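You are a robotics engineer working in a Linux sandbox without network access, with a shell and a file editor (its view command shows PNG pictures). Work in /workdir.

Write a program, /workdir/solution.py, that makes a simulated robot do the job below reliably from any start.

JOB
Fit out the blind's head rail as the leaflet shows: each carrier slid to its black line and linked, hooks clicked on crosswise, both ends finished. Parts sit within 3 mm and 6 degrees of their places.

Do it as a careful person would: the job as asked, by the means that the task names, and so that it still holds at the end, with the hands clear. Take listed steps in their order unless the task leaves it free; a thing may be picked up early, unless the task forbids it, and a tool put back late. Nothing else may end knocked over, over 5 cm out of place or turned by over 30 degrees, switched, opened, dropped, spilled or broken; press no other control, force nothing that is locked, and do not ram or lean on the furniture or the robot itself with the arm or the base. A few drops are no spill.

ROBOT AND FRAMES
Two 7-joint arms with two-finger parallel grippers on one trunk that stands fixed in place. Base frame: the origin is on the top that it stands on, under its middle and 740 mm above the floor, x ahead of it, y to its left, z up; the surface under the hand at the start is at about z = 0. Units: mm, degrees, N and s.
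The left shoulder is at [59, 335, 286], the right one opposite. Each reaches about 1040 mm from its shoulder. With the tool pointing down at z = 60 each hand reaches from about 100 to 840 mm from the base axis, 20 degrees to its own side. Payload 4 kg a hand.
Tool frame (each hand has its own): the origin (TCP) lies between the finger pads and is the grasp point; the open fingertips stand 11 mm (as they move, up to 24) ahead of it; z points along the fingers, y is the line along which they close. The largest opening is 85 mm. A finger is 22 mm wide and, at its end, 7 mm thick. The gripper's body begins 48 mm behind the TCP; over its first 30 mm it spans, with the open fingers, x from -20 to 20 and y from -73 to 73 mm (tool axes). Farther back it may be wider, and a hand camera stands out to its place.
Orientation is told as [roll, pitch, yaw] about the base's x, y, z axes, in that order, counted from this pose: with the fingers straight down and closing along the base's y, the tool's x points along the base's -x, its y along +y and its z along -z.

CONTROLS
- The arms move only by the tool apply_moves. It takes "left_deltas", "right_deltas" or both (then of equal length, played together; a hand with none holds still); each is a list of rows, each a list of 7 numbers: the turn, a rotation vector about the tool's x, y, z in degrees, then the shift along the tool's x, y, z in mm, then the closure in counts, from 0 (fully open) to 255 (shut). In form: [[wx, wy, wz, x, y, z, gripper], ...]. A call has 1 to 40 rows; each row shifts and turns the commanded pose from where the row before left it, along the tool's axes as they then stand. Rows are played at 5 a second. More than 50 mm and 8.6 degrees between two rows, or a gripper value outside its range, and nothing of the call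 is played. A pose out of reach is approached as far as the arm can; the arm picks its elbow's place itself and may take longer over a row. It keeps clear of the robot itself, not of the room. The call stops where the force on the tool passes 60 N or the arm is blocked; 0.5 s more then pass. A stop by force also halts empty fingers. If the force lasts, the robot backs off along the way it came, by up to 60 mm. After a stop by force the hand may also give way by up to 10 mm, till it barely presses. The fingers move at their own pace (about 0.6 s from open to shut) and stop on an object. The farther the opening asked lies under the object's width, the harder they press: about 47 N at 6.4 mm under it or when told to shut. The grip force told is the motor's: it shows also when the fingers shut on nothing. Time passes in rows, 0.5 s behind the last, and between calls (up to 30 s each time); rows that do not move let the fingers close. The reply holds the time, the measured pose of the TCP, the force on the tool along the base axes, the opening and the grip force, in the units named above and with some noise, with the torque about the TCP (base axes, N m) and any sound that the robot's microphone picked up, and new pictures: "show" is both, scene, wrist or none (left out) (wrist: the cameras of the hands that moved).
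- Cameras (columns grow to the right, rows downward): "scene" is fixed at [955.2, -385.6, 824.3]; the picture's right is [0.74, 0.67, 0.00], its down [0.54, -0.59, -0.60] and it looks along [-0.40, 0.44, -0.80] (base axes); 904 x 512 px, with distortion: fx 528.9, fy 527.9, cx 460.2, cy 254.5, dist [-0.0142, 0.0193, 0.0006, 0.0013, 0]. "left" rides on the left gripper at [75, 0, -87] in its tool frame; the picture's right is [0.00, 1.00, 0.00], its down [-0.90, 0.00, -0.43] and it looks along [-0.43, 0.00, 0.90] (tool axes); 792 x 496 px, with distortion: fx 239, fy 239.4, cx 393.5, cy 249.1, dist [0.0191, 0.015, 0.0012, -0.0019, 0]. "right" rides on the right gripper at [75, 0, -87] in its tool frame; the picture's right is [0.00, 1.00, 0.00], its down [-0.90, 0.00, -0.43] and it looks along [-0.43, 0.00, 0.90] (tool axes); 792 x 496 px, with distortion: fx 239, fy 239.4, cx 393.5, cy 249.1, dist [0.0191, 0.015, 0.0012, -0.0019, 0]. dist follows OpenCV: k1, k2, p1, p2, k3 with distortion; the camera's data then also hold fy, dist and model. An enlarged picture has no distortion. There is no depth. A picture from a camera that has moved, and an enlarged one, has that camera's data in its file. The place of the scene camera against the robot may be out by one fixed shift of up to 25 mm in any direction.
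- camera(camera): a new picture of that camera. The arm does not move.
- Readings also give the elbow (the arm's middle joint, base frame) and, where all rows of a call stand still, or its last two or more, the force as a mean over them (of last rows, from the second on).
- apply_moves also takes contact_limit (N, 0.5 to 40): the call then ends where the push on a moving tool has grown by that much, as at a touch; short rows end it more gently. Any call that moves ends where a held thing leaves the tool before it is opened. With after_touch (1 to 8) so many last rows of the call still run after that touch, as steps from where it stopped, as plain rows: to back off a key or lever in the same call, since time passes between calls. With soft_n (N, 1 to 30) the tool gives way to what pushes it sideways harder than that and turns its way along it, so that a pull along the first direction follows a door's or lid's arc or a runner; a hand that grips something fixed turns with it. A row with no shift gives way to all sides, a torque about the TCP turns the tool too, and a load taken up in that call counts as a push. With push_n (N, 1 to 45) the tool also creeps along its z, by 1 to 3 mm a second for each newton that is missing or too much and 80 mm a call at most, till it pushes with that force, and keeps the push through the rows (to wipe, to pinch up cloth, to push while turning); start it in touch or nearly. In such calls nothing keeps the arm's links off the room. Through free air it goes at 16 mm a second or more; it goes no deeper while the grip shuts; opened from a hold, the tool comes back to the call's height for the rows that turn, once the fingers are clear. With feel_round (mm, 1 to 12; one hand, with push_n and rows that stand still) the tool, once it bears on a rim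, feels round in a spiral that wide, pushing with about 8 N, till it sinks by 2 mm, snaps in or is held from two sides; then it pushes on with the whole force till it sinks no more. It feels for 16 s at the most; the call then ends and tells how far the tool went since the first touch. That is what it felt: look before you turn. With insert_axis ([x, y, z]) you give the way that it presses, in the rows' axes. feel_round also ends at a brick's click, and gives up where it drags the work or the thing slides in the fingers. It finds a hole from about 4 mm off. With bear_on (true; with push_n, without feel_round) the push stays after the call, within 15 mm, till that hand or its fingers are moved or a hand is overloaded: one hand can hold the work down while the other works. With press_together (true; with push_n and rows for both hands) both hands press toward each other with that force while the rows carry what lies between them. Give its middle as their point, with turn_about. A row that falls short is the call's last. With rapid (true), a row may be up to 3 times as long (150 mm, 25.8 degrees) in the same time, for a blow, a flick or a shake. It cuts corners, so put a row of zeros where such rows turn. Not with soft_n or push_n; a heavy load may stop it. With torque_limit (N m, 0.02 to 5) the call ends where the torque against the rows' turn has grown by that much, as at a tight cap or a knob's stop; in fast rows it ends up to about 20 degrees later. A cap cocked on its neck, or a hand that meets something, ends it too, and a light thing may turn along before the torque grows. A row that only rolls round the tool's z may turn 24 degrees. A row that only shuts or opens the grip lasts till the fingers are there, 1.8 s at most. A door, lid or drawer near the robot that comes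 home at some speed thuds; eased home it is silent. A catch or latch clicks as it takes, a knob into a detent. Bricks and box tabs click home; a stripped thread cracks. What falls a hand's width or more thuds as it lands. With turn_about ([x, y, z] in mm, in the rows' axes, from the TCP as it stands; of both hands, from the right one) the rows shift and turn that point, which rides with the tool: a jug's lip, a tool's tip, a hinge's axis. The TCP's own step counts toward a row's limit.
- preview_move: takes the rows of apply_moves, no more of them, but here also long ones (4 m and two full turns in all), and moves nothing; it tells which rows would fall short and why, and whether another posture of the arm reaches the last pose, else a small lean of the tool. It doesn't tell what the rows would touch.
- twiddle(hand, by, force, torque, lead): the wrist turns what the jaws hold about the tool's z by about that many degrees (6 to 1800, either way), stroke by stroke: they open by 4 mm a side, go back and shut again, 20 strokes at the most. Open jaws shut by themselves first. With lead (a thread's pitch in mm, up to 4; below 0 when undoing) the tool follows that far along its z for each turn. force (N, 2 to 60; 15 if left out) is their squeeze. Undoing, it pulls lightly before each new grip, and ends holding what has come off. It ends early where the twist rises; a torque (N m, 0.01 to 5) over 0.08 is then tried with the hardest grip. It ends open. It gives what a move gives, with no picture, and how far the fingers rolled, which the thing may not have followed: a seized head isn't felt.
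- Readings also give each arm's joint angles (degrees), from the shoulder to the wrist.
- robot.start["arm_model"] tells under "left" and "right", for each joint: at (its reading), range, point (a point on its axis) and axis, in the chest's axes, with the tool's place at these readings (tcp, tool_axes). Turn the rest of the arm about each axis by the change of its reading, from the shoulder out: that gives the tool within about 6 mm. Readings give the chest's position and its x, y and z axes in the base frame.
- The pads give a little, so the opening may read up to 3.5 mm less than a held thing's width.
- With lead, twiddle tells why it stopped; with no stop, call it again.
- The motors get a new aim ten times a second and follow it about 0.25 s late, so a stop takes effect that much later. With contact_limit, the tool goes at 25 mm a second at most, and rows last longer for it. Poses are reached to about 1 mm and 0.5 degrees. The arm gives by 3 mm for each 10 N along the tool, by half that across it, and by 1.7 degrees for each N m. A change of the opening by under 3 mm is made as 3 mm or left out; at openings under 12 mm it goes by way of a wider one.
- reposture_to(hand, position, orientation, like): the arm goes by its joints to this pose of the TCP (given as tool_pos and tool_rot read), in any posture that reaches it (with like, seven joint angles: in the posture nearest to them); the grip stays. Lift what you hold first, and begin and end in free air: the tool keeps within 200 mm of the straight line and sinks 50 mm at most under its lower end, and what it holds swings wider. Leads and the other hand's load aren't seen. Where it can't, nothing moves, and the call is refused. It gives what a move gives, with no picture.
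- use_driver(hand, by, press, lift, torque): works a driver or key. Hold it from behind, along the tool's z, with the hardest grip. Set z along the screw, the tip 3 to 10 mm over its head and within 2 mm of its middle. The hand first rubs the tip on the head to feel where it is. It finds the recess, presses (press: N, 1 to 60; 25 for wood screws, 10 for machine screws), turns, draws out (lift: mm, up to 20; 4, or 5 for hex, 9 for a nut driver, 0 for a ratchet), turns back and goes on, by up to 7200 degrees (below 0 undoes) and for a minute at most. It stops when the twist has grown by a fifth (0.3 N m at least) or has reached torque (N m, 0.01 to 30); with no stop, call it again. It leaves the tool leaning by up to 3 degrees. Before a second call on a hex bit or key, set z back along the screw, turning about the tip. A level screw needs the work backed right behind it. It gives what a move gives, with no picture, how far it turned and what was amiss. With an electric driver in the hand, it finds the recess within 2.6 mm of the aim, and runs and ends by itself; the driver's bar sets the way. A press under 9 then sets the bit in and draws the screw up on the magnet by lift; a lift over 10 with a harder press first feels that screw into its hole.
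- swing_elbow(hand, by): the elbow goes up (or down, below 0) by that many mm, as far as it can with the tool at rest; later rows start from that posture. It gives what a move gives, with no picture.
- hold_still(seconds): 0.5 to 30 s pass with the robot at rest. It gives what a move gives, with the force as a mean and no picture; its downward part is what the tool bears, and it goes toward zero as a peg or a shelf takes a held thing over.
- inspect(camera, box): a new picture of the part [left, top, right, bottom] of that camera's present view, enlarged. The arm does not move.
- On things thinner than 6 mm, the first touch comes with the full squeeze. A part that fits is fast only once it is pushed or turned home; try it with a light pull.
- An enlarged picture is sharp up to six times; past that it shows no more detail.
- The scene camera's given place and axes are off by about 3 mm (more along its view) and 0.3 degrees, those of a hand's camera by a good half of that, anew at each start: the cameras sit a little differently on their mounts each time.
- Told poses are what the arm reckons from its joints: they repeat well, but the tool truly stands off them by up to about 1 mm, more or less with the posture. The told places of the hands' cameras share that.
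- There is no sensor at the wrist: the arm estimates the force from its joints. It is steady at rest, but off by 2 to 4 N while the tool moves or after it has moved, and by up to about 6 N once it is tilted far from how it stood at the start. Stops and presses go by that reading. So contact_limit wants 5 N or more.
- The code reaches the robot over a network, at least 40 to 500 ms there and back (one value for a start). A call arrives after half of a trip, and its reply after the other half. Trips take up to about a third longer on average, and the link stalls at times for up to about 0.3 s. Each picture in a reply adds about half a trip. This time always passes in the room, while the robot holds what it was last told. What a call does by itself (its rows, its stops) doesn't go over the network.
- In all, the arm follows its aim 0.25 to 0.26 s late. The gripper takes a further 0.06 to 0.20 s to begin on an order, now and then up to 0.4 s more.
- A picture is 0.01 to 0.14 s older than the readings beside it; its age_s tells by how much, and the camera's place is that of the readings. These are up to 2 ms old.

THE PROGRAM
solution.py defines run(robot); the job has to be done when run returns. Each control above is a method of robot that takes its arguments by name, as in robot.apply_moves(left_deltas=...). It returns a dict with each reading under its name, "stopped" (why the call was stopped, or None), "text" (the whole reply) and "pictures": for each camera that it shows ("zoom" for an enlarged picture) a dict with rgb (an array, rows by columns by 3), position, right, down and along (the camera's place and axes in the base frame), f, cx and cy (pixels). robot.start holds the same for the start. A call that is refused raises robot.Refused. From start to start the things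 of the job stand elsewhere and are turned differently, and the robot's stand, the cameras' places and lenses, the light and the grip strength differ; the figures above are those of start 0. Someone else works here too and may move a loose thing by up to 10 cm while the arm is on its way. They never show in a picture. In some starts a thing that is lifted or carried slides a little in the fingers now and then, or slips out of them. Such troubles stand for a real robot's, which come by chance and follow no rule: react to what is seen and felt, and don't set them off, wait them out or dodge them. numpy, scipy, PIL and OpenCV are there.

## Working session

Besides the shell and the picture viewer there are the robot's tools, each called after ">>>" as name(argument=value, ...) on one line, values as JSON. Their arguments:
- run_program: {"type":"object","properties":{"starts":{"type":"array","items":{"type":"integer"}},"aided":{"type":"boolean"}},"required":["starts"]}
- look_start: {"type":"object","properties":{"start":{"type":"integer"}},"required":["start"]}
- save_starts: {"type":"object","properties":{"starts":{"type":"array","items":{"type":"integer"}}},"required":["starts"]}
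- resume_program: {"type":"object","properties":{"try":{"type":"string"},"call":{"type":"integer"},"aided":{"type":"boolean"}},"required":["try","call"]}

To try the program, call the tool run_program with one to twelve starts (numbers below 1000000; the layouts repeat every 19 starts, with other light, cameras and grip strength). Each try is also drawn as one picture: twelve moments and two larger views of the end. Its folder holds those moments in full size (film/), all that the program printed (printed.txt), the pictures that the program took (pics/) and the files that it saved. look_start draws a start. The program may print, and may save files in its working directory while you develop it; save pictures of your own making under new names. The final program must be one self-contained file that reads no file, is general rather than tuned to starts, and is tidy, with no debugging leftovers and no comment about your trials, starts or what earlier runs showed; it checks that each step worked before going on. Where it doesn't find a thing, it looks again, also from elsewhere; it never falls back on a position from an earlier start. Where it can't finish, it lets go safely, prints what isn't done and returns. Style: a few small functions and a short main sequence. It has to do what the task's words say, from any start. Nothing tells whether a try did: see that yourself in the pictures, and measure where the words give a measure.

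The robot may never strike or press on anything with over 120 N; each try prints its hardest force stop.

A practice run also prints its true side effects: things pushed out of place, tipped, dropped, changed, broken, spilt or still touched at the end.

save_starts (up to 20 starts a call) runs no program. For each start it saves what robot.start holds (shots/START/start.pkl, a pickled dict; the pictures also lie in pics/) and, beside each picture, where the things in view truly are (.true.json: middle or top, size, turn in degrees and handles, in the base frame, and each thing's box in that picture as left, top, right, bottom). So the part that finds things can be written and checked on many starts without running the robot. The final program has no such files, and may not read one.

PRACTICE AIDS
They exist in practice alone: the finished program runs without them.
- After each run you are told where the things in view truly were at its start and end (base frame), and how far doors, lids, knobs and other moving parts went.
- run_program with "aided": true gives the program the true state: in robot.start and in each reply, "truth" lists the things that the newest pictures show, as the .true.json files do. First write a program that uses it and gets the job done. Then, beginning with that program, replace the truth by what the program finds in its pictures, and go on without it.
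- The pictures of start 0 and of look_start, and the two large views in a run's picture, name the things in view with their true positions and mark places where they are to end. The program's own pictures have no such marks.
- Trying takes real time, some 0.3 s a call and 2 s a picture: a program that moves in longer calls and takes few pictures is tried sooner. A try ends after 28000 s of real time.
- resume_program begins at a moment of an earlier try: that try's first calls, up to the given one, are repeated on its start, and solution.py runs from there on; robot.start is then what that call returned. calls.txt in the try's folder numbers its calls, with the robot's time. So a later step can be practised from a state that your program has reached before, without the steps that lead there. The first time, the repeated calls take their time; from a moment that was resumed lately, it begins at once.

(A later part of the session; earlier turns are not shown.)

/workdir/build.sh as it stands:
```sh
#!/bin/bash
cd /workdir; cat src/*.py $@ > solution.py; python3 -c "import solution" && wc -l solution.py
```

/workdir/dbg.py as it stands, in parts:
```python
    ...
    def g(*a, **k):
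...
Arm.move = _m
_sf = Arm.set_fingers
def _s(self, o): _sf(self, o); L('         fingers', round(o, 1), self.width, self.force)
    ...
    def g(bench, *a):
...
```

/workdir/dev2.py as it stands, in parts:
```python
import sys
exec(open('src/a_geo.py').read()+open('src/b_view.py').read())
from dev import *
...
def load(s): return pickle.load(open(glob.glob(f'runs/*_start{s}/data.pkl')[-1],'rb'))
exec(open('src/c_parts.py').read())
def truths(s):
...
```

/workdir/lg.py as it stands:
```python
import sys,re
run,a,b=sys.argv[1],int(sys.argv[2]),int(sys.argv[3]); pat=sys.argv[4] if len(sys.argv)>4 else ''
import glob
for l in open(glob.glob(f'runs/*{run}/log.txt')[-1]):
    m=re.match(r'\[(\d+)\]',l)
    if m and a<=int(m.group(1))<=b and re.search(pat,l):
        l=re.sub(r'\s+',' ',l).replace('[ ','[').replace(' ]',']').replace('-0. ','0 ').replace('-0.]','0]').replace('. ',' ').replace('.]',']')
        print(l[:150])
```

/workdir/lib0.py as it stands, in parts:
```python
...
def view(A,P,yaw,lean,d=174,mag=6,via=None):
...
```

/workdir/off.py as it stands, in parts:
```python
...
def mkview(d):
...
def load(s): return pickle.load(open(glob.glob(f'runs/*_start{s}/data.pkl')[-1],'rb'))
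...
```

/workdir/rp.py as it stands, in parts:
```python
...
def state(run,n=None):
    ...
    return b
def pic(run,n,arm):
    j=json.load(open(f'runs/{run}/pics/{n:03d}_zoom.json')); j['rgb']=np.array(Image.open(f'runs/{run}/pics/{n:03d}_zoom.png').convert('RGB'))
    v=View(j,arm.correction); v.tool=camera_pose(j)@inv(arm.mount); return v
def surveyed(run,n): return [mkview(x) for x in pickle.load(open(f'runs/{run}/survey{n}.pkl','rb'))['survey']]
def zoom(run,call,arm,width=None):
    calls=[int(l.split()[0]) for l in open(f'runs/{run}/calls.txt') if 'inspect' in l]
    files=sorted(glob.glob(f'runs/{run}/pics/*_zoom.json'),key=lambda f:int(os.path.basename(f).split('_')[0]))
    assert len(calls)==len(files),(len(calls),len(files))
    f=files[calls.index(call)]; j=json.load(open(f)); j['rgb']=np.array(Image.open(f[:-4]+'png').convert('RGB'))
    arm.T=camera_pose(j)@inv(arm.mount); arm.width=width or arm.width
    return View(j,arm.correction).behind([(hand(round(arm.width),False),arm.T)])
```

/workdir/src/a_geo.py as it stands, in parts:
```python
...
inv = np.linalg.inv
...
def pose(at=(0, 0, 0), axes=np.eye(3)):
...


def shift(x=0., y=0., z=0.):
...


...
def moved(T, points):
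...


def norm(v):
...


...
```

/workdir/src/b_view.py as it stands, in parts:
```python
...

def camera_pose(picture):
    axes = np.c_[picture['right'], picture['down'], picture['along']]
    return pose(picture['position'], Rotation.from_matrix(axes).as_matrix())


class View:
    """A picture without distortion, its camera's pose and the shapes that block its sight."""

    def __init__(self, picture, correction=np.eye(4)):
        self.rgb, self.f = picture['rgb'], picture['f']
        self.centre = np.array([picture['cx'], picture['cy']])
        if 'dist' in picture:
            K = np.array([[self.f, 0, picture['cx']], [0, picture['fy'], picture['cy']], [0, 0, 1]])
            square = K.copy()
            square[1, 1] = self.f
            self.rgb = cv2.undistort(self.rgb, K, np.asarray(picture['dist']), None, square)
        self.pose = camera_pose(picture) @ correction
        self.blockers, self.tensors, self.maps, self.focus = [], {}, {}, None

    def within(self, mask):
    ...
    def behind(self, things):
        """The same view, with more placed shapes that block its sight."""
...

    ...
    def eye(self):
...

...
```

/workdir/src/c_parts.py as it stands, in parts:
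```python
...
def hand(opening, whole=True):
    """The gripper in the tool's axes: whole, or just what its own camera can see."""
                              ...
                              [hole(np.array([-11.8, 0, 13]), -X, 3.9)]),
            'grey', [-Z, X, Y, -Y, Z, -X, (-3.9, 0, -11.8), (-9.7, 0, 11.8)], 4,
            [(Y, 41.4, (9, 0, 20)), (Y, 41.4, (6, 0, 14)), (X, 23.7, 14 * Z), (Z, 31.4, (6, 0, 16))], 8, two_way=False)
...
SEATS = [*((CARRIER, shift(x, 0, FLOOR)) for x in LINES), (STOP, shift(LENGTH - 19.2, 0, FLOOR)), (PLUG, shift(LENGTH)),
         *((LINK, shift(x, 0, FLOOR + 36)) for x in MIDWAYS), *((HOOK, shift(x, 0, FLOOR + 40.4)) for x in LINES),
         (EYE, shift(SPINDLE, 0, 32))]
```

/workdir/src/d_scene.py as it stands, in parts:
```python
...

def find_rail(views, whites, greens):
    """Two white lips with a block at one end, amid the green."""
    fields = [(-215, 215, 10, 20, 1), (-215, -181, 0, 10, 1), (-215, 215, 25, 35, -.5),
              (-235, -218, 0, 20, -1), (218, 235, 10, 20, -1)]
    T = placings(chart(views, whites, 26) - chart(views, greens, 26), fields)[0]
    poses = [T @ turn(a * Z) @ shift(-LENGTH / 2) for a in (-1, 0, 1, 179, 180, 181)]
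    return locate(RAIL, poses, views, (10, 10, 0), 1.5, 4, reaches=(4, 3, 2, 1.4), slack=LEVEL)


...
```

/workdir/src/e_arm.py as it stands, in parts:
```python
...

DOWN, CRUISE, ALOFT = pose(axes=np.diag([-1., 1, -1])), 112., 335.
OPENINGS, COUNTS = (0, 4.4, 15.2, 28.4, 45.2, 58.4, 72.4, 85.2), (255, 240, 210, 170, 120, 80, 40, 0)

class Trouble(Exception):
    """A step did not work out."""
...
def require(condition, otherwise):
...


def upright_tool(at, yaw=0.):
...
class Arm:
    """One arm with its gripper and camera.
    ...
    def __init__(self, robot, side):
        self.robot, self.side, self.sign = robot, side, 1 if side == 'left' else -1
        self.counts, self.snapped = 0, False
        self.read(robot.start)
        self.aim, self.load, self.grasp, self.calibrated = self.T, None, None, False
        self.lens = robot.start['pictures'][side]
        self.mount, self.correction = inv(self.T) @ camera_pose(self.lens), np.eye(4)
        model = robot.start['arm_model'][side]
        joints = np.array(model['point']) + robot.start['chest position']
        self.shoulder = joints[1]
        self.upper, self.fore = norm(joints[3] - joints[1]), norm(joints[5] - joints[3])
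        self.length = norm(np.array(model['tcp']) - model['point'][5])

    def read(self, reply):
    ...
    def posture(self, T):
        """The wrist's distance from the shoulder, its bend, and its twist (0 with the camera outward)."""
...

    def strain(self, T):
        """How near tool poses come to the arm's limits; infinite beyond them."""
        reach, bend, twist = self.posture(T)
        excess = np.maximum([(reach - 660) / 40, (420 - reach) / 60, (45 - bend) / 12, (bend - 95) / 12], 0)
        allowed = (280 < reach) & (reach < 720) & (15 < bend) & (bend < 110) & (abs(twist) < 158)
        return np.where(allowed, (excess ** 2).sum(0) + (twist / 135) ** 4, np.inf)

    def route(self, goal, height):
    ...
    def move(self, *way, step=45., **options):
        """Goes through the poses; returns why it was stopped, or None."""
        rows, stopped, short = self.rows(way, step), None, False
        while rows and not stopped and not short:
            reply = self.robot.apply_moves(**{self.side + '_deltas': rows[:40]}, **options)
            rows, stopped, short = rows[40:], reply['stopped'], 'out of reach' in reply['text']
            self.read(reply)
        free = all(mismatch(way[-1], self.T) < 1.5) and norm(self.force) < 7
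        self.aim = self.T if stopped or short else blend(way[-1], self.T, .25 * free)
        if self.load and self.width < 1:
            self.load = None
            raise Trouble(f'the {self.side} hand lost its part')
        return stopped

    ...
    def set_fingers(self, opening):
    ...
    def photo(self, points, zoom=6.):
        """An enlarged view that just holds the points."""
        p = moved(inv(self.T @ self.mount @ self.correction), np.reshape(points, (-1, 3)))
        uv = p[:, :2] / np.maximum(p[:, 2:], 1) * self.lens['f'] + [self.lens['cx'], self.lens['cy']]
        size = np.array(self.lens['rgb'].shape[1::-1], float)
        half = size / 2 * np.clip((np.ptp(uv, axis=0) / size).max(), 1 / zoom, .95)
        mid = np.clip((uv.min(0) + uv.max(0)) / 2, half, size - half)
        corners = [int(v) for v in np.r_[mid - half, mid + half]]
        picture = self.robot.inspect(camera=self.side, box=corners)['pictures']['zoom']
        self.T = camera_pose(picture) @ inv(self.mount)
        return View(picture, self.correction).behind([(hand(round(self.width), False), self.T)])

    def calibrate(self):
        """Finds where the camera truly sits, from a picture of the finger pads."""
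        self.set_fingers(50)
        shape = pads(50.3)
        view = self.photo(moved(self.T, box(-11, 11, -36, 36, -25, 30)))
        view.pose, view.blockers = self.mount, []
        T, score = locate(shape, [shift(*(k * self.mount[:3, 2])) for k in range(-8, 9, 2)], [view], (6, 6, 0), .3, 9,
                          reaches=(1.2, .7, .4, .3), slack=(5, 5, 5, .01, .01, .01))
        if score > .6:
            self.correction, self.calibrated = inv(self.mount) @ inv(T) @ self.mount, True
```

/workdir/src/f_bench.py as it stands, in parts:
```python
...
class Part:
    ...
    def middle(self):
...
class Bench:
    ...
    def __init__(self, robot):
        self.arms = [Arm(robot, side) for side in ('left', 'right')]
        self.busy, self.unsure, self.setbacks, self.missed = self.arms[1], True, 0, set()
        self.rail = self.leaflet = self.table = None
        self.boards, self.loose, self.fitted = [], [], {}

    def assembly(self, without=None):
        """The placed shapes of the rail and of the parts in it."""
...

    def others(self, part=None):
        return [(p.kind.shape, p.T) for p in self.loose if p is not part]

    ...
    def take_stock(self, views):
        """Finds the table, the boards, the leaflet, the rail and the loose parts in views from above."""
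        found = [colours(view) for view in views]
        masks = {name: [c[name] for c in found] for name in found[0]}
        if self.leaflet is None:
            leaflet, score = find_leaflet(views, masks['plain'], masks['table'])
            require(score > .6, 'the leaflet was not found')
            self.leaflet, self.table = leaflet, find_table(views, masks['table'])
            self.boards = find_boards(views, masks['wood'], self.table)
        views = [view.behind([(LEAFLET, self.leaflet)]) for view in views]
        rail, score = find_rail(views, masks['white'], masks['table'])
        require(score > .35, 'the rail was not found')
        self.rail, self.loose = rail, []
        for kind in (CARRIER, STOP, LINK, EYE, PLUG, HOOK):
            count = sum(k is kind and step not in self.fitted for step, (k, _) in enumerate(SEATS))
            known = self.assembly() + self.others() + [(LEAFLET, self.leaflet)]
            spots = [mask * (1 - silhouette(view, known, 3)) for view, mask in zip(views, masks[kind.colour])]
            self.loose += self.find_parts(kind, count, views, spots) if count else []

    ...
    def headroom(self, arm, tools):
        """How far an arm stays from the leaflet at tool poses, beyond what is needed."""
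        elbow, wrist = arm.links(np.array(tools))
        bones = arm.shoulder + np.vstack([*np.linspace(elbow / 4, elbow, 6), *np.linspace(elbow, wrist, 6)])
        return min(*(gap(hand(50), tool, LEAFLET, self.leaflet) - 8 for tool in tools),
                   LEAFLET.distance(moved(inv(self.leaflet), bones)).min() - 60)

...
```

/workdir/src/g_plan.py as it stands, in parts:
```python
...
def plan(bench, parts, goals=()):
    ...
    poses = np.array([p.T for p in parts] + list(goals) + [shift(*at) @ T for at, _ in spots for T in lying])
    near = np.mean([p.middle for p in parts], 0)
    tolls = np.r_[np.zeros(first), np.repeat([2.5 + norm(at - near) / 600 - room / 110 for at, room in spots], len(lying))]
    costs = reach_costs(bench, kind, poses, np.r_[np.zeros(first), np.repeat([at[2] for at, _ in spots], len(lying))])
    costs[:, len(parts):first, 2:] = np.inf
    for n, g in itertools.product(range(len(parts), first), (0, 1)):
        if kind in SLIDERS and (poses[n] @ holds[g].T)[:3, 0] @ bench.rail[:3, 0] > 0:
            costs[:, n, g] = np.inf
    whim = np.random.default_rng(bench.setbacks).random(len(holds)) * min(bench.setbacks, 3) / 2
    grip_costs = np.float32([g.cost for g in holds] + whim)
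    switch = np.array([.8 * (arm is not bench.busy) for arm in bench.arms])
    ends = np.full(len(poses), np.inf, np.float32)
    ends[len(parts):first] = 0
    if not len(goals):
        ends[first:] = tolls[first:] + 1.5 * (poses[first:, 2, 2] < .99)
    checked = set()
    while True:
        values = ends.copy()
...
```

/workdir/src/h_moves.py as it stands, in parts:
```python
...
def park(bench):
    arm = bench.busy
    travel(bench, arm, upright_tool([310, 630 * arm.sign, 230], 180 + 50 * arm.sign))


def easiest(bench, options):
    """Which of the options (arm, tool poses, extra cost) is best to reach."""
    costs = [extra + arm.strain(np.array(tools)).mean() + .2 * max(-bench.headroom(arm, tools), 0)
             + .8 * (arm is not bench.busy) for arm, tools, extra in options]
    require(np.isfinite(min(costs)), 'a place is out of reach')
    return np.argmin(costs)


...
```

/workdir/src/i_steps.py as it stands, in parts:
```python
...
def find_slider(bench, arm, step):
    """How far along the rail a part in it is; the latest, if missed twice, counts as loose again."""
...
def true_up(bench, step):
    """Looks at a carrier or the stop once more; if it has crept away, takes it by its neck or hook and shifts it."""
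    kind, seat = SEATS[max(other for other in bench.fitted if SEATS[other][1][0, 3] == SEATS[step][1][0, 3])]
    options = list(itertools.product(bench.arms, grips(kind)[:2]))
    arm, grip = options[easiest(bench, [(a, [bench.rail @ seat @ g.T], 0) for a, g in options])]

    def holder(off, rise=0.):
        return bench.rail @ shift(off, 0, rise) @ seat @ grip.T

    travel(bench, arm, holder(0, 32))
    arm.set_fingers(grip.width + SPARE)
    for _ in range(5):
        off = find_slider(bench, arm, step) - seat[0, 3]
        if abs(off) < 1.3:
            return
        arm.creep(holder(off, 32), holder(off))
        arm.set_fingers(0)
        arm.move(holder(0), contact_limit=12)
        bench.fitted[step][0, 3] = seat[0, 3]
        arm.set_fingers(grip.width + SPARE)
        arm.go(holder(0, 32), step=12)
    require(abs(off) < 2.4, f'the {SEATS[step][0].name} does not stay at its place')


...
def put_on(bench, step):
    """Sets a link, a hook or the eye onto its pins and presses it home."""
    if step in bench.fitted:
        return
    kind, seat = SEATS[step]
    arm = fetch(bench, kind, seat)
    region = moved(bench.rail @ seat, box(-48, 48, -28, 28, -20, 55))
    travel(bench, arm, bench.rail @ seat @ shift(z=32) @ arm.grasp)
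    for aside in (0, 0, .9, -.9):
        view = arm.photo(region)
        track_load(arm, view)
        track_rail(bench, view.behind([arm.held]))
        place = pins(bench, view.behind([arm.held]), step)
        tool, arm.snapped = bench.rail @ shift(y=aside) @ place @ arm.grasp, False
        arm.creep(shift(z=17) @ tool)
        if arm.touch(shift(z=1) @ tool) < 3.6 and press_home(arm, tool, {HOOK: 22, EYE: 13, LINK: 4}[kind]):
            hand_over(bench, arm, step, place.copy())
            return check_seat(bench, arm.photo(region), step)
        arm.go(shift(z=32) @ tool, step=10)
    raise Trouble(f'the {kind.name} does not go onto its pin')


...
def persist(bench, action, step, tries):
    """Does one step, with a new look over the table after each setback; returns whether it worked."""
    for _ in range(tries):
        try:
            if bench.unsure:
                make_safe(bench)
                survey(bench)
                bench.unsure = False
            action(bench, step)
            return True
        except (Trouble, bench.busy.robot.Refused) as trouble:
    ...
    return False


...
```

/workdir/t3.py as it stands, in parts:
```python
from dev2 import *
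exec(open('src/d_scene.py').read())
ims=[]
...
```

View /tmp/a.png

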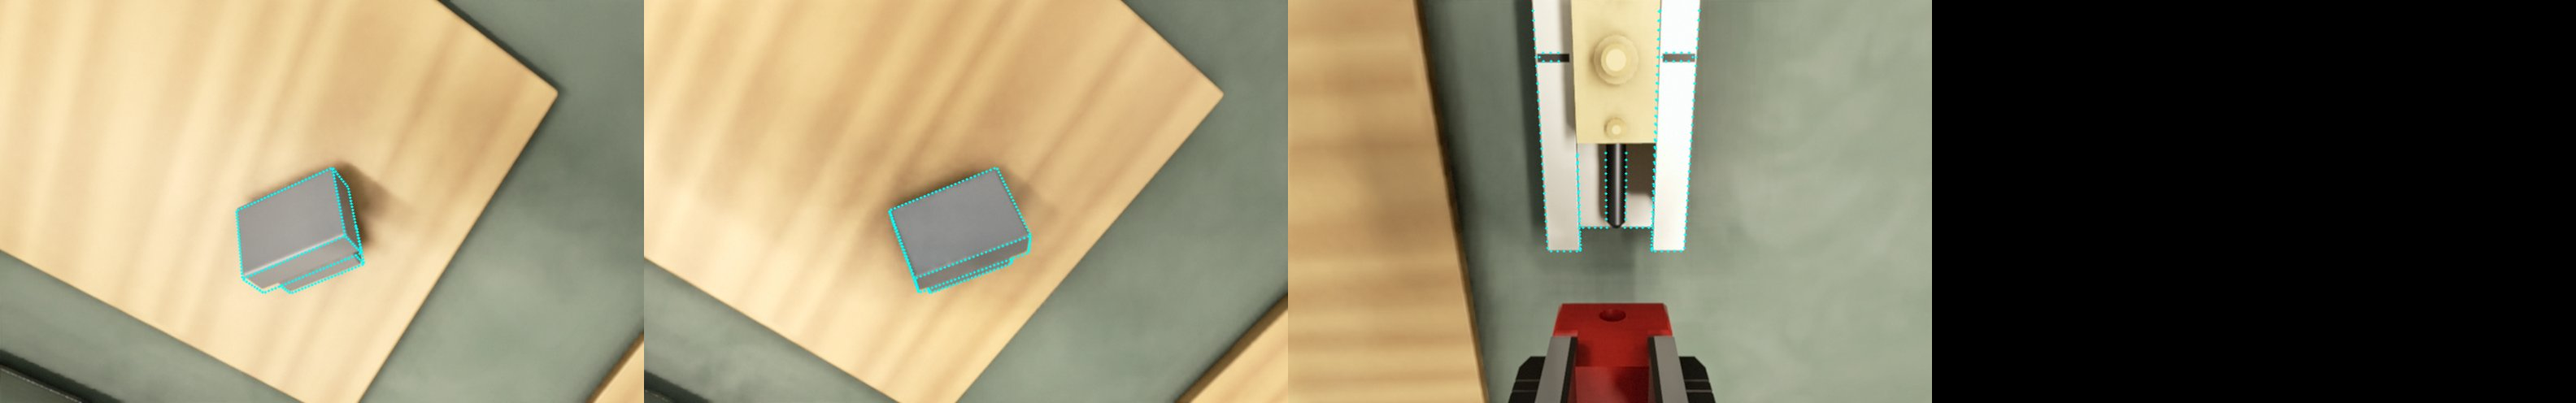

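```bash
cd /workdir; python3 lg.py 025_start119 0 500 'fit rail' | awk '{gsub(/[\[\]]/,""); if ($5>2.5||$5<-2.5) printf "%s:%s ", $1,$5}'; echo; python3 lg.py 025_start119 226 250 | grep -v 'lines' | cut -c1-140
```

```text
133:-11.2 247:-10.7 255:-11.2 263:-10.9 271:-6.5 384:-10.7 392:-11.2 400:-10.5 
[226] fingers 28.0 27.5 [2.7 -1 -0.3] 
[227] l [570.6 -20 80] e [0.4 0.1 0.3] 0.2 F [0.4 -1.1 -2.9] w 27.5 p [629 63 -35] 
[227] plan carrier [570 -20 24.5] right cost 1.7 w 19 tilt 0 -> FINAL 0 crowd 0.0 0.1s 
[228] l [309.8 630 229.7] e [-0.2 0 -0.3] 0.2 F [-0.6 -1.7 -2] w 27.5 p [462 61 0] 
[229] r [570.3 -81.9 128.5] e [-1.2 0.7 -1] 0.4 F [1.1 0.6 0.9] w 0.0 p [588 62 -4] 
[231] r [515.8 12.1 130] e [-0.7 -0.5 0.5] 0.2 F [1.7 0.7 0.9] w 0.0 p [589 61 8] 
[232] seen carrier 0.75 [568.4 -20.9 26] was [570 -20 24.5] tilt 0 low 1.4 
[232] plan carrier [568.4 -20.9 26] right cost 0.9 w 19 tilt 0 -> FINAL 0 crowd 0.0 0.1s 
[233] fingers 28.0 28.0 [1.7 0.8 0.8] 
[234] r [568.7 -21.9 112.1] e [0 -0.7 0.1] 0.3 F [2.3 2.5 0.4] w 28.0 p [608 62 32] 
[235] r [568.6 -21.3 81.6] e [-0.1 -0.1 0.1] 0.3 F [-1.1 0.6 0.6] w 28.0 p [603 59 32] 
[236] r [568.3 -21.1 51.2] e [-0.2 -0.1 -0.3] 0.3 F [0.8 -0.7 -0.8] w 28.0 p [598 55 32] 
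[237] fingers 0 19.2 [1 -0.9 -0.5] 
[238] r [362.3 214.8 144.7] e [0.7 -0.1 0.7] 0.2 F [2.3 2.3 -0.2] w 19.2 p [647 72 150] 
[239] r [361.8 214.9 75.2] e [0.2 0 0.2] 0.3 F [2.2 0 2.5] w 19.2 p [632 63 150] 
[240] fit rail 0.82 [-0.2 0.9 0 0 0 0] 
[240] STAND_UP 
[241] r [361.7 215.2 51.8] e [0.8 0.5 1.8] 0.3 F [2.4 -0.2 2.8] w 18.9 p [629 60 150] 
[242] fingers 28.0 27.5 [2.4 -1.1 2.6] 
[243] fingers 0 18.9 [2.5 -1.1 2.8] 
[244] r [361.4 215 54.3] e [0.5 0.3 0.2] 0.4 F [1.5 -1.2 -0.1] w 18.9 p [629 60 151] 
[245] fit rail 0.79 [0.1 -0.1 0 0 0 0] 
[245] fit carrier 0.65 [-0.6 0 0 0 0 0] in rail [463.5 0.5 4.3] 
[246] r [361 188.7 54.5] e [-0.1 0.3 0.4] 0.1 F [1.6 1.4 -0.1] w 18.9 p [606 57 150] 
[247] fit rail 0.78 [-10.7 -0.3 0 0 0 -0.1] 
[247] fit carrier 0.71 [0.1 0 0.1 0 0 0] in rail [447.9 1.8 4.7] 
[248] r [361.5 205 54] e [-0.1 0.4 -0.1] 0.1 F [2.7 -0.2 0.1] w 18.9 p [620 59 150] 
[248] STAND_UP 
[249] r [361.5 204.7 50.7] e [-0.1 0.1 0.3] 0.1 F [1.7 -0.6 -1] w 18.9 p [620 59 150] 
[250] fingers 28.0 27.5 [1.9 -0.5 -0.9] 
```

```bash
cd /workdir; cp -r src /tmp/src_025; python3 - <<'E'
def sub(p, *pairs):
    s=open(p).read()
    for a,b in pairs:
        assert s.count(a)==1,(p,a,s.count(a))
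        s=s.replace(a,b)
    open(p,'w').write(s)
s=open('src/b_view.py').read()
a=s.index('def camera_pose'); b=s.index('        self.blockers, self.tensors, self.maps, self.focus = [], {}, {}, None')
s=s[:a]+'''class View:
    """An enlarged picture, its camera's pose and the shapes that block its sight."""

    def __init__(self, picture, camera):
        self.rgb, self.f, self.pose = picture['rgb'], picture['f'], camera
        self.centre = np.array([picture['cx'], picture['cy']])
'''+s[b:]
open('src/b_view.py','w').write(s)
sub('src/e_arm.py',
("        self.mount, self.correction = inv(self.T) @ camera_pose(self.lens), np.eye(4)\n",
 "        axes = Rotation.from_matrix(np.c_[self.lens['right'], self.lens['down'], self.lens['along']]).as_matrix()\n        self.mount = inv(self.T) @ pose(self.lens['position'], axes)\n"),
("inv(self.T @ self.mount @ self.correction)","inv(self.T @ self.mount)"),
("""        self.T = camera_pose(picture) @ inv(self.mount)
        return View(picture, self.correction).behind""","        return View(picture, self.T @ self.mount).behind"),
("self.correction, self.calibrated = inv(self.mount) @ inv(T) @ self.mount, True","self.mount, self.calibrated = inv(T) @ self.mount, True"),
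("DOWN, CRUISE, ALOFT = pose(axes=np.diag([-1., 1, -1])), 112., 335.\n","DOWN, CRUISE, ALOFT, PARKED = pose(axes=np.diag([-1., 1, -1])), 112., 335., np.array([310., 630, 230])\n"),
('''    def strain(self, T):
        """How near tool poses come to the arm's limits; infinite beyond them."""
        reach, bend, twist = self.posture(T)
        excess = np.maximum([(reach - 660) / 40, (420 - reach) / 60, (45 - bend) / 12, (bend - 95) / 12], 0)
        allowed = (280 < reach) & (reach < 720) & (15 < bend) & (bend < 110) & (abs(twist) < 158)
        return np.where(allowed, (excess ** 2).sum(0) + (twist / 135) ** 4, np.inf)
''','''    def room(self, T):
        """How far hand and wrist stay, seen from above, from the other arm where it is parked."""
        base = abs(self.shoulder[:2])
        ends = np.array([T[..., :2, 3], T[..., :2, 3] - self.length * T[..., :2, 2]]) * [1, -self.sign] - base
        other = PARKED[:2] - base
        return norm(ends - np.clip(ends @ other / (other @ other), 0, 1)[..., None] * other).min(0)

    def strain(self, T):
        """How near tool poses come to the arm's limits; infinite beyond them."""
        (reach, bend, twist), room = self.posture(T), self.room(T)
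        excess = [(reach - 660) / 40, (420 - reach) / 60, (45 - bend) / 12, (bend - 95) / 12, (280 - room) / 30]
        allowed = (280 < reach) & (reach < 720) & (15 < bend) & (bend < 110) & (abs(twist) < 158) & (room > 180)
        return np.where(allowed, (np.maximum(excess, 0) ** 2).sum(0) + (twist / 135) ** 4, np.inf)
'''),
("""            self.load = None
            raise Trouble(f'the {self.side} hand lost""","""            self.load = None
            self.set_fingers(10)
            raise Trouble(f'the {self.side} hand lost"""),
)
sub('src/c_parts.py',("(-9.7, 0, 11.8)], 4,","(-9.7, 0, 11.8)], 6,"))
sub('src/d_scene.py',
('''def find_rail(views, whites, greens):
    """Two white lips with a block at one end, amid the green."""''','''def find_rail(views, whites, greens, former):
    """Two white lips with a block at one end, amid the green; its former poses are tried too."""'''),
("""for a in (-1, 0, 1, 179, 180, 181)]
""","""for a in (-1, 0, 1, 179, 180, 181)] + former
"""))
sub('src/f_bench.py',
("""        rail, score = find_rail(views, masks['white'], masks['table'])
        require(score > .35""","""        former = [] if self.rail is None else [self.rail]
        rail, score = find_rail([view.behind(self.assembly()[1:]) for view in views], masks['white'], masks['table'], former)
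        require(score > .3"""),
("self.busy, self.unsure, self.setbacks, self.missed = self.arms[1], True, 0, set()","self.busy, self.unsure, self.setbacks, self.tries, self.missed = self.arms[1], True, 0, 0, set()"),
("""    def others(self, part=None):""",'''    def whim(self, count):
        """Extra costs that grow with each failed try at a step, so that the next try goes another way."""
        return np.random.default_rng(self.setbacks).random(count) * self.tries

    def others(self, part=None):'''),
("bones)).min() - 60)","bones)).min() - 85)"),
)
sub('src/g_plan.py',
("""    whim = np.random.default_rng(bench.setbacks).random(len(holds)) * min(bench.setbacks, 3) / 2
    grip_costs = np.float32([g.cost for g in holds] + whim)""","""    grip_costs = np.float32([g.cost for g in holds] + bench.whim(len(holds)))"""))
sub('src/h_moves.py',
("upright_tool([310, 630 * arm.sign, 230], 180","upright_tool(PARKED * [1, arm.sign, 1], 180"),
("    return np.argmin(costs)","    return np.argmin(costs + bench.whim(len(costs)) / 2)"))
sub('src/i_steps.py',
("""    kind, seat = SEATS[max(other for other in bench.fitted if SEATS[other][1][0, 3] == SEATS[step][1][0, 3])]
""","""    top = max(other for other in bench.fitted if SEATS[other][1][0, 3] == SEATS[step][1][0, 3])
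    kind, seat = SEATS[top]
"""),
("off = find_slider(bench, arm, step) - seat[0, 3]","off = find_slider(bench, arm, top) - seat[0, 3]"),
("        bench.fitted[step][0, 3] = seat[0, 3]\n","        bench.fitted[step][0, 3] = bench.fitted[top][0, 3] = seat[0, 3]\n"),
("    for aside in (0, 0, .9, -.9):\n        view = arm.photo(region)","    for aside in ((0, 0), (0, 0), (0, 1.3), (0, -1.3), (1.3, 0), (-1.3, 0)):\n        view = arm.photo(region)"),
("shift(y=aside)","shift(*aside)"),
("    for _ in range(tries):\n        try:\n            if bench.unsure","    for bench.tries in range(tries):\n        try:\n            if bench.unsure"),
)
sub('dbg.py',("_sf = Arm.set_fingers","""_ph = Arm.photo
def _p(self, *a, **k):
    v = _ph(self, *a, **k)
    with open('poses.txt', 'a') as f: print(_calls[0], self.side, self.width, *self.T.ravel(), *v.pose.ravel(), file=f)
    return v
Arm.photo = _p
_sf = Arm.set_fingers"""))
s=open('rp.py').read()
s=s[:s.index('def pic(')]+'''def surveyed(run,n): return [mkview(x) for x in pickle.load(open(f'runs/{run}/survey{n}.pkl','rb'))['survey']]
def zoom(run,call,arm):
    calls=[int(l.split()[0]) for l in open(f'runs/{run}/calls.txt') if 'inspect' in l]
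    files=sorted(glob.glob(f'runs/{run}/pics/*_zoom.json'),key=lambda f:int(os.path.basename(f).split('_')[0]))
    f=files[calls.index(call)-len(calls)]; j=json.load(open(f)); j['rgb']=np.array(Image.open(f[:-4]+'png').convert('RGB'))
    w=[l.split() for l in open(f'runs/{run}/poses.txt') if l.startswith(f'{call} ')][0]; assert w[1]==arm.side
    arm.width=float(w[2]); arm.T,P=np.array(w[3:],float).reshape(2,4,4)
    return View(j,P).behind([(hand(round(arm.width),False),arm.T)])
'''
open('rp.py','w').write(s)
E
./build.sh; cat t9.py; cat > tb.py <<'E'
from rp import *
import off
_f=off.find_rail
def f(*a): r=_f(*a); print('rail',round(r[1],2),r[0][:2,3],end=' '); return r
off.find_rail=f
for run,n in (('025_start114',616),('025_start125',878),('025_start125',852),('025_start125',977),('025_start119',299),('025_start114',968)):
    b=state(run,n-1); print(b.rail[:2,3],end=' ')
    try: b.take_stock(surveyed(run,n)); print([(p.kind.name.split()[-1][:2],*map(int,p.middle)) for p in b.loose])
    except Trouble as e: print(e)
E
python3 tb.py
```

```text
1358 solution.py
from off import *
def goals_of(b,step):
    kind,seat=SEATS[step]
    if kind in SLIDERS: seat=shift(LENGTH+14-kind.shape.corners[:,0].min())
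    return [b.rail@seat@t for t in kind.twins]
for s in map(int,sys.argv[1:]):
    b=bench_of(s); out=[]; t0=time.time()
    for step,(kind,seat) in enumerate(SEATS):
        for i in range(6):
            parts=[p for p in b.loose if p.kind is kind]
            try: m=plan(b,parts,goals_of(b,step))
            except Trouble as e: out.append('FAIL '+str(e)); break
            tool=m.part.T@m.grip.T; c=crowding(b,m.arm,m.part,tool,m.grip.width); b.busy=m.arm
            out.append(f"{kind.name.split()[-1][:2]}{m.arm.side[0].upper()}{m.cost:.0f}"+(f"/t{angle(tool[:3,2],-Z):.0f}" if angle(tool[:3,2],-Z)>5 else '')+(f"!{c:.0f}" if c>5 else '')+(' ' if m.final else '>'))
            if m.final: b.loose.remove(m.part); b.fitted[step]=seat; break
            m.part.T=m.goal
    print(s%19,round(time.time()-t0),len(out),''.join(out))
[419.8  300.34] rail 0.54 [417.51 298.9 ] [('ey', 622, 362, 19), ('ho', 556, 6, 8), ('ho', 474, -238, 10), ('ho', 590, -137, 16)]
[415.55 161.73] rail 0.4 [422.16 165.14] []
[417.57 164.21] rail 0.4 [422.83 164.95] []
[416.19 161.61] rail 0.53 [415.71 165.21] []
[ 370.   -288.69] rail 0.72 [ 371.72 -288.82] [('ca', 568, -19, 23), ('st', 637, 77, 5), ('li', 358, -319, 6), ('li', 564, -108, 14), ('li', 561, -189, 14), ('li', 553, -303, 12), ('ey', 527, 77, 16), ('pl', 571, 216, 23), ('ho', 496, -339, 22), ('ho', 507, -237, 13), ('ho', 441, -188, 5), ('ho', 408, -224, 7), ('ho', 491, -29, 6)]
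[419.32 298.93] rail 0.51 [418.32 298.83] [('ey', 619, 365, 8), ('ho', 638, 220, 25)]
```

```bash
cd /workdir; grep -n 'correction\|camera_pose' src/*.py dbg.py res.py off.py; (timeout 560 python3 t9.py 57 58 59 60 61 62 63 64 65 66 > /tmp/p1.txt 2>&1 & timeout 560 python3 t9.py 67 68 69 70 71 72 73 74 75 > /tmp/p2.txt 2>&1; wait); cat /tmp/p1.txt /tmp/p2.txt | cut -c1-330
```

```text
0 15 27 caR1 caL2 caL1 caL1 caL2 stL7/t14>stL1 plL3/t32>plL1 liR1 liR1 liR1 liL1/t10 hoR1 hoR8/t11>hoL6/t64>hoR1 hoR6/t31>hoR0 hoR8>hoL6/t64>hoL0 hoL9/t19>hoL5/t64>hoR1 eyL6/t46>eyL1 
Traceback (most recent call last):
  File "/workdir/t9.py", line 13, in <module>
    tool=m.part.T@m.grip.T; c=crowding(b,m.arm,m.part,tool,m.grip.width); b.busy=m.arm
         ^^^^^^
AttributeError: 'NoneType' object has no attribute 'part'
10 26 30 caL2 caL2 caL3 caL4/t11>caL2 caL5/t12>caL2 stL2 plL9/t29>plL6/t30>plL2 liR2 liR1 liR1 liL7/t21>liL1 hoL0 hoR1 hoR8/t22>hoR5/t64>hoR0 hoR9/t15>hoR5/t64>hoR0 hoR9/t17>hoR5/t64>hoR0 eyL10/t10>eyL5/t60>eyL0 
Traceback (most recent call last):
  File "/workdir/t9.py", line 13, in <module>
    tool=m.part.T@m.grip.T; c=crowding(b,m.arm,m.part,tool,m.grip.width); b.busy=m.arm
         ^^^^^^
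AttributeError: 'NoneType' object has no attribute 'part'
```

```bash
cd /workdir; python3 - <<'E'
s=open('t9.py').read()
s=s.replace("            tool=m.part.T@m.grip.T;","            if m is None: out.append(f'NONE({kind.name} {parts[0].middle.round()} low {moved(parts[0].T,kind.shape.corners)[:,2].min():.0f}) '); b.loose.remove(parts[0]); b.fitted[step]=seat; break\n            tool=m.part.T@m.grip.T;")
open('t9.py','w').write(s)
E
(timeout 570 python3 t9.py 58 59 60 61 62 63 64 65 66 > /tmp/p1.txt 2>&1 & timeout 570 python3 t9.py 68 69 70 71 72 73 74 75 > /tmp/p2.txt 2>&1; wait); cat /tmp/p1.txt /tmp/p2.txt | cut -c1-300
```

```text
1 34 34 caL3 caL2 caL2 caL4/t21>caL2 caL5/t7>caL2 stL2 plL4>plL3 liR4>liR0 liR4/t13>liR0 liR4>liR0 NONE(link [ 579. -244.   12.] low 3) hoR9/t12>hoL6/t64>hoL0 hoL9/t9>hoL5/t64>hoR1 hoR9/t18>hoL6/t64>hoR1 hoR10/t31>hoL6/t64>hoR1 hoR23/t11!14>hoR5/t64>hoR0 eyL6/t17>eyL0 
2 9 25 caR2 caR2/t15 caL2 caL1 caL1 stL1 plL1 liR1 liR0 liR0 liR1 hoR0 hoR5/t63>hoR0 hoR8/t5>hoL6/t64>hoL1 hoL9/t23>hoL5/t64>hoR1 hoR8/t15>hoR4/t64>hoR0 eyL6/t14>eyL0 
3 23 33 caL5 caL4/t14 caL5 caL6 caL7/t14>caL4 stL12>stR9/t45>stL5 plL11>plR9/t45>plL9 liR1 liR0 liR3>liR0 NONE(link [ 332. -184.    0.] low -7) hoR8/t5>hoR5/t64>hoR0 hoR8/t16>hoR5/t64>hoR0 hoR9/t16>hoR5/t64>hoR0 hoR9/t30>hoR5/t64>hoR0 hoR9/t34>hoR0 eyR6/t63>eyR1 
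4 14 29 caL5 caL4 caL5/t5 caL5 caL5/t31>caL4>caL4 NONE(end stop [640. 284.   3.] low -5) plL4>plL5 liL1 liL1 liR1 liR1 hoL1 hoL8/t12>hoR6/t59>hoR0 hoR8/t12>hoR5/t64>hoR0 hoR9/t28>hoR5/t64>hoR0 hoL9/t12>hoL4/t64>hoR1 eyL6/t14>eyL0 
5 28 32 caR1/t18 caR1 caR1 caR4/t15>caR1 caL5>caR2 stR9/t14>stL7/t45>stR2 plR4/t30>plR1 liR2 liR1 liR0 liR3/t30>liR1 hoR3 hoR9/t18>hoR5/t64>hoL1 hoL10/t24>hoR6/t64>hoR0 hoL26/t15!15>hoR6/t64>hoR0 hoR79/t31!69>hoR0 eyR9/t20>eyR5/t45>eyL1 
6 13 30 caL6/t23 caL5 caL5 caL7/t18>caL5 caL8/t15>caL5 stL5 plL8>plL6 liR1 liR0 liR3/t31>liR0 NONE(link [ 526. -175.    5.] low -3) hoR0 hoR8/t20>hoR5/t64>hoR0 hoR8/t19>hoR5/t64>hoR0 hoR8/t12>hoR5/t64>hoR0 hoR10/t20>hoR5/t64>hoL4 eyL4/t45>eyL0 
7 18 28 caL6 caL5/t10 caL5 caL5 caL5 stL4 plR9/t40>plL6 liL1 liL1 liR2/t23 liR4/t32>liL1 hoL3 hoL6/t35>hoL0 hoL9>hoR6/t64>hoR0 hoR9/t22>hoR5/t64>hoL1 hoL10/t28>hoL5/t64>hoL0 eyR10/t17>eyL6/t30>eyL0 
8 10 26 caL3 caL2 caL2 caL3 caL3 stL5/t13>stL2 NONE(end plug [624. 490.   9.] low -3) liL0 liR1 liR0 liR1 hoR4/t39>hoR0 hoR6/t65>hoR0 hoR8>hoR5/t64>hoR0 hoR8/t13>hoR5/t64>hoR0 hoR9/t22>hoR6/t64>hoL2 eyL0 
9 22 31 caR6 caR7/t18 caR8/t14>caR5 caR10/t25>caR5 caR11/t31>caR5 stL13/t12>stR6 plL9>plR7 liR0 liR1 liR2 liR4/t13>liL1 hoR2 hoR8/t66>hoR0 hoR9/t21>hoR6/t64>hoL1 hoR9/t12>hoL6/t64>hoL0 hoR21/t29!12>hoR3>hoL3 eyL6/t59>eyR1 
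11 33 35 caR3/t15 caL7/t29>caR5 caL8>caR6/t15>caR2 caL8/t15>caR6/t15>caR2 caL9>caR6/t30>caR2 stL5>stR3 plL6>plR3 liR0 liR0 liL1 NONE(link [ 587. -248.    5.] low -2) hoL6/t64>hoR1 hoL7/t65>hoR1 hoR8/t11>hoR5/t64>hoR0 hoR8/t19>hoR5/t64>hoR0 hoR8/t13>hoR5/t64>hoR1 eyL7/t14>eyL0 
12 18 27 caL4 caL3 caL3 caL4 caL6/t15>caL3 stL3 NONE(end plug [542. 349.  -5.] low -17) liR2 liR0 liR0 liR1 hoR7/t35>hoL1 hoR9/t43>hoR1 hoR9>hoR5/t64>hoR0 hoR9/t34>hoR5/t64>hoR0 hoR30/t21!21>hoR5/t64>hoR0 eyL6/t16>eyL0 
13 12 29 caL3 caL2 caL2 caL3 caL5/t18>caL2 stL2 plL3/t17 liR1 liR0 liR0 liR0 hoR8/t12>hoR5/t64>hoR0 hoR8/t22>hoR5/t64>hoR0 hoR8/t28>hoR5/t64>hoR0 hoR8/t28>hoR5/t64>hoR0 hoR9/t19>hoR5/t64>hoR0 eyL6/t22>eyL0 
14 17 29 caR2 caL2 caL2 caL2 caL5/t15>caL2 stR8/t14>stL2 plR5/t25 liR0 liR1 liR1 liR3/t5 hoR7/t33>hoL1 hoL9/t11>hoR6/t64>hoR0 hoR8/t13>hoR5/t64>hoR0 hoR8/t20>hoR5/t64>hoR0 hoR35/t43!30>hoR0 eyL20/t25!11>eyL5/t30>eyL0 
15 19 32 caR1 caR2 caR3/t16>caR1 caL3 caL3 stR6/t45>stR1 plL4/t20>plR2 liR3>liL1 liR3 liR2 liR4/t31>liR0 hoR6/t44>hoL1 hoR7/t46>hoL1 hoL9/t8>hoR6/t64>hoL1 hoL9>hoL5/t64>hoL0 hoR10/t26>hoR5/t64>hoR0 eyL10/t18>eyR5/t45>eyR4 
16 13 30 caR1/t15 caR1 caR1/t8 caL2 caL4/t8>caL1 stL1 plL8/t45>plL5/t45>plL2 liR2 liR1 liR0 liR3/t8>liL1 hoR7/t65>hoR4/t30>hoR1 hoR9/t18>hoR5/t64>hoR0 hoR8/t19>hoR5/t64>hoR0 hoR8/t20>hoR5/t64>hoR0 hoR51/t29!45>hoR0 NONE(wand eye [687. 248.   5.] low -3) 
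17 21 35 caR1 caR1 caR2/t20 caL2 caL4/t14>caR2 stR1 plL5/t49>plR2 liR3>liL1 liL4/t19>liL0 liL4/t31>liL0 liR4/t14>liR0 hoR10/t16>hoL7/t64>hoL1 hoR9/t20>hoL6/t64>hoL0 hoR10/t25>hoL6/t64>hoL0 hoR11/t19>hoL6/t64>hoL0 hoR52/t28!41>hoL6/t64>hoR1 eyL12/t13>eyL8/t15>eyR4 
18 9 29 caR1 caR1 caR3/t16>caR1 caR3/t17>caR1 caR4/t13>caR1 stL4>stR2 plR4/t39>plR1 liR2 liR1 liR1 NONE(link [ 553. -341.   22.] low 10) hoL1 hoR6/t42>hoR1 hoR5/t43>hoR0 hoR9/t34>hoR5/t64>hoR0 hoR9/t34>hoR5/t64>hoR0 eyL8/t35>eyL0 
```

```bash
cd /workdir; ./build.sh dbg.py; rm -f log.txt
```

```text
1454 solution.py
```

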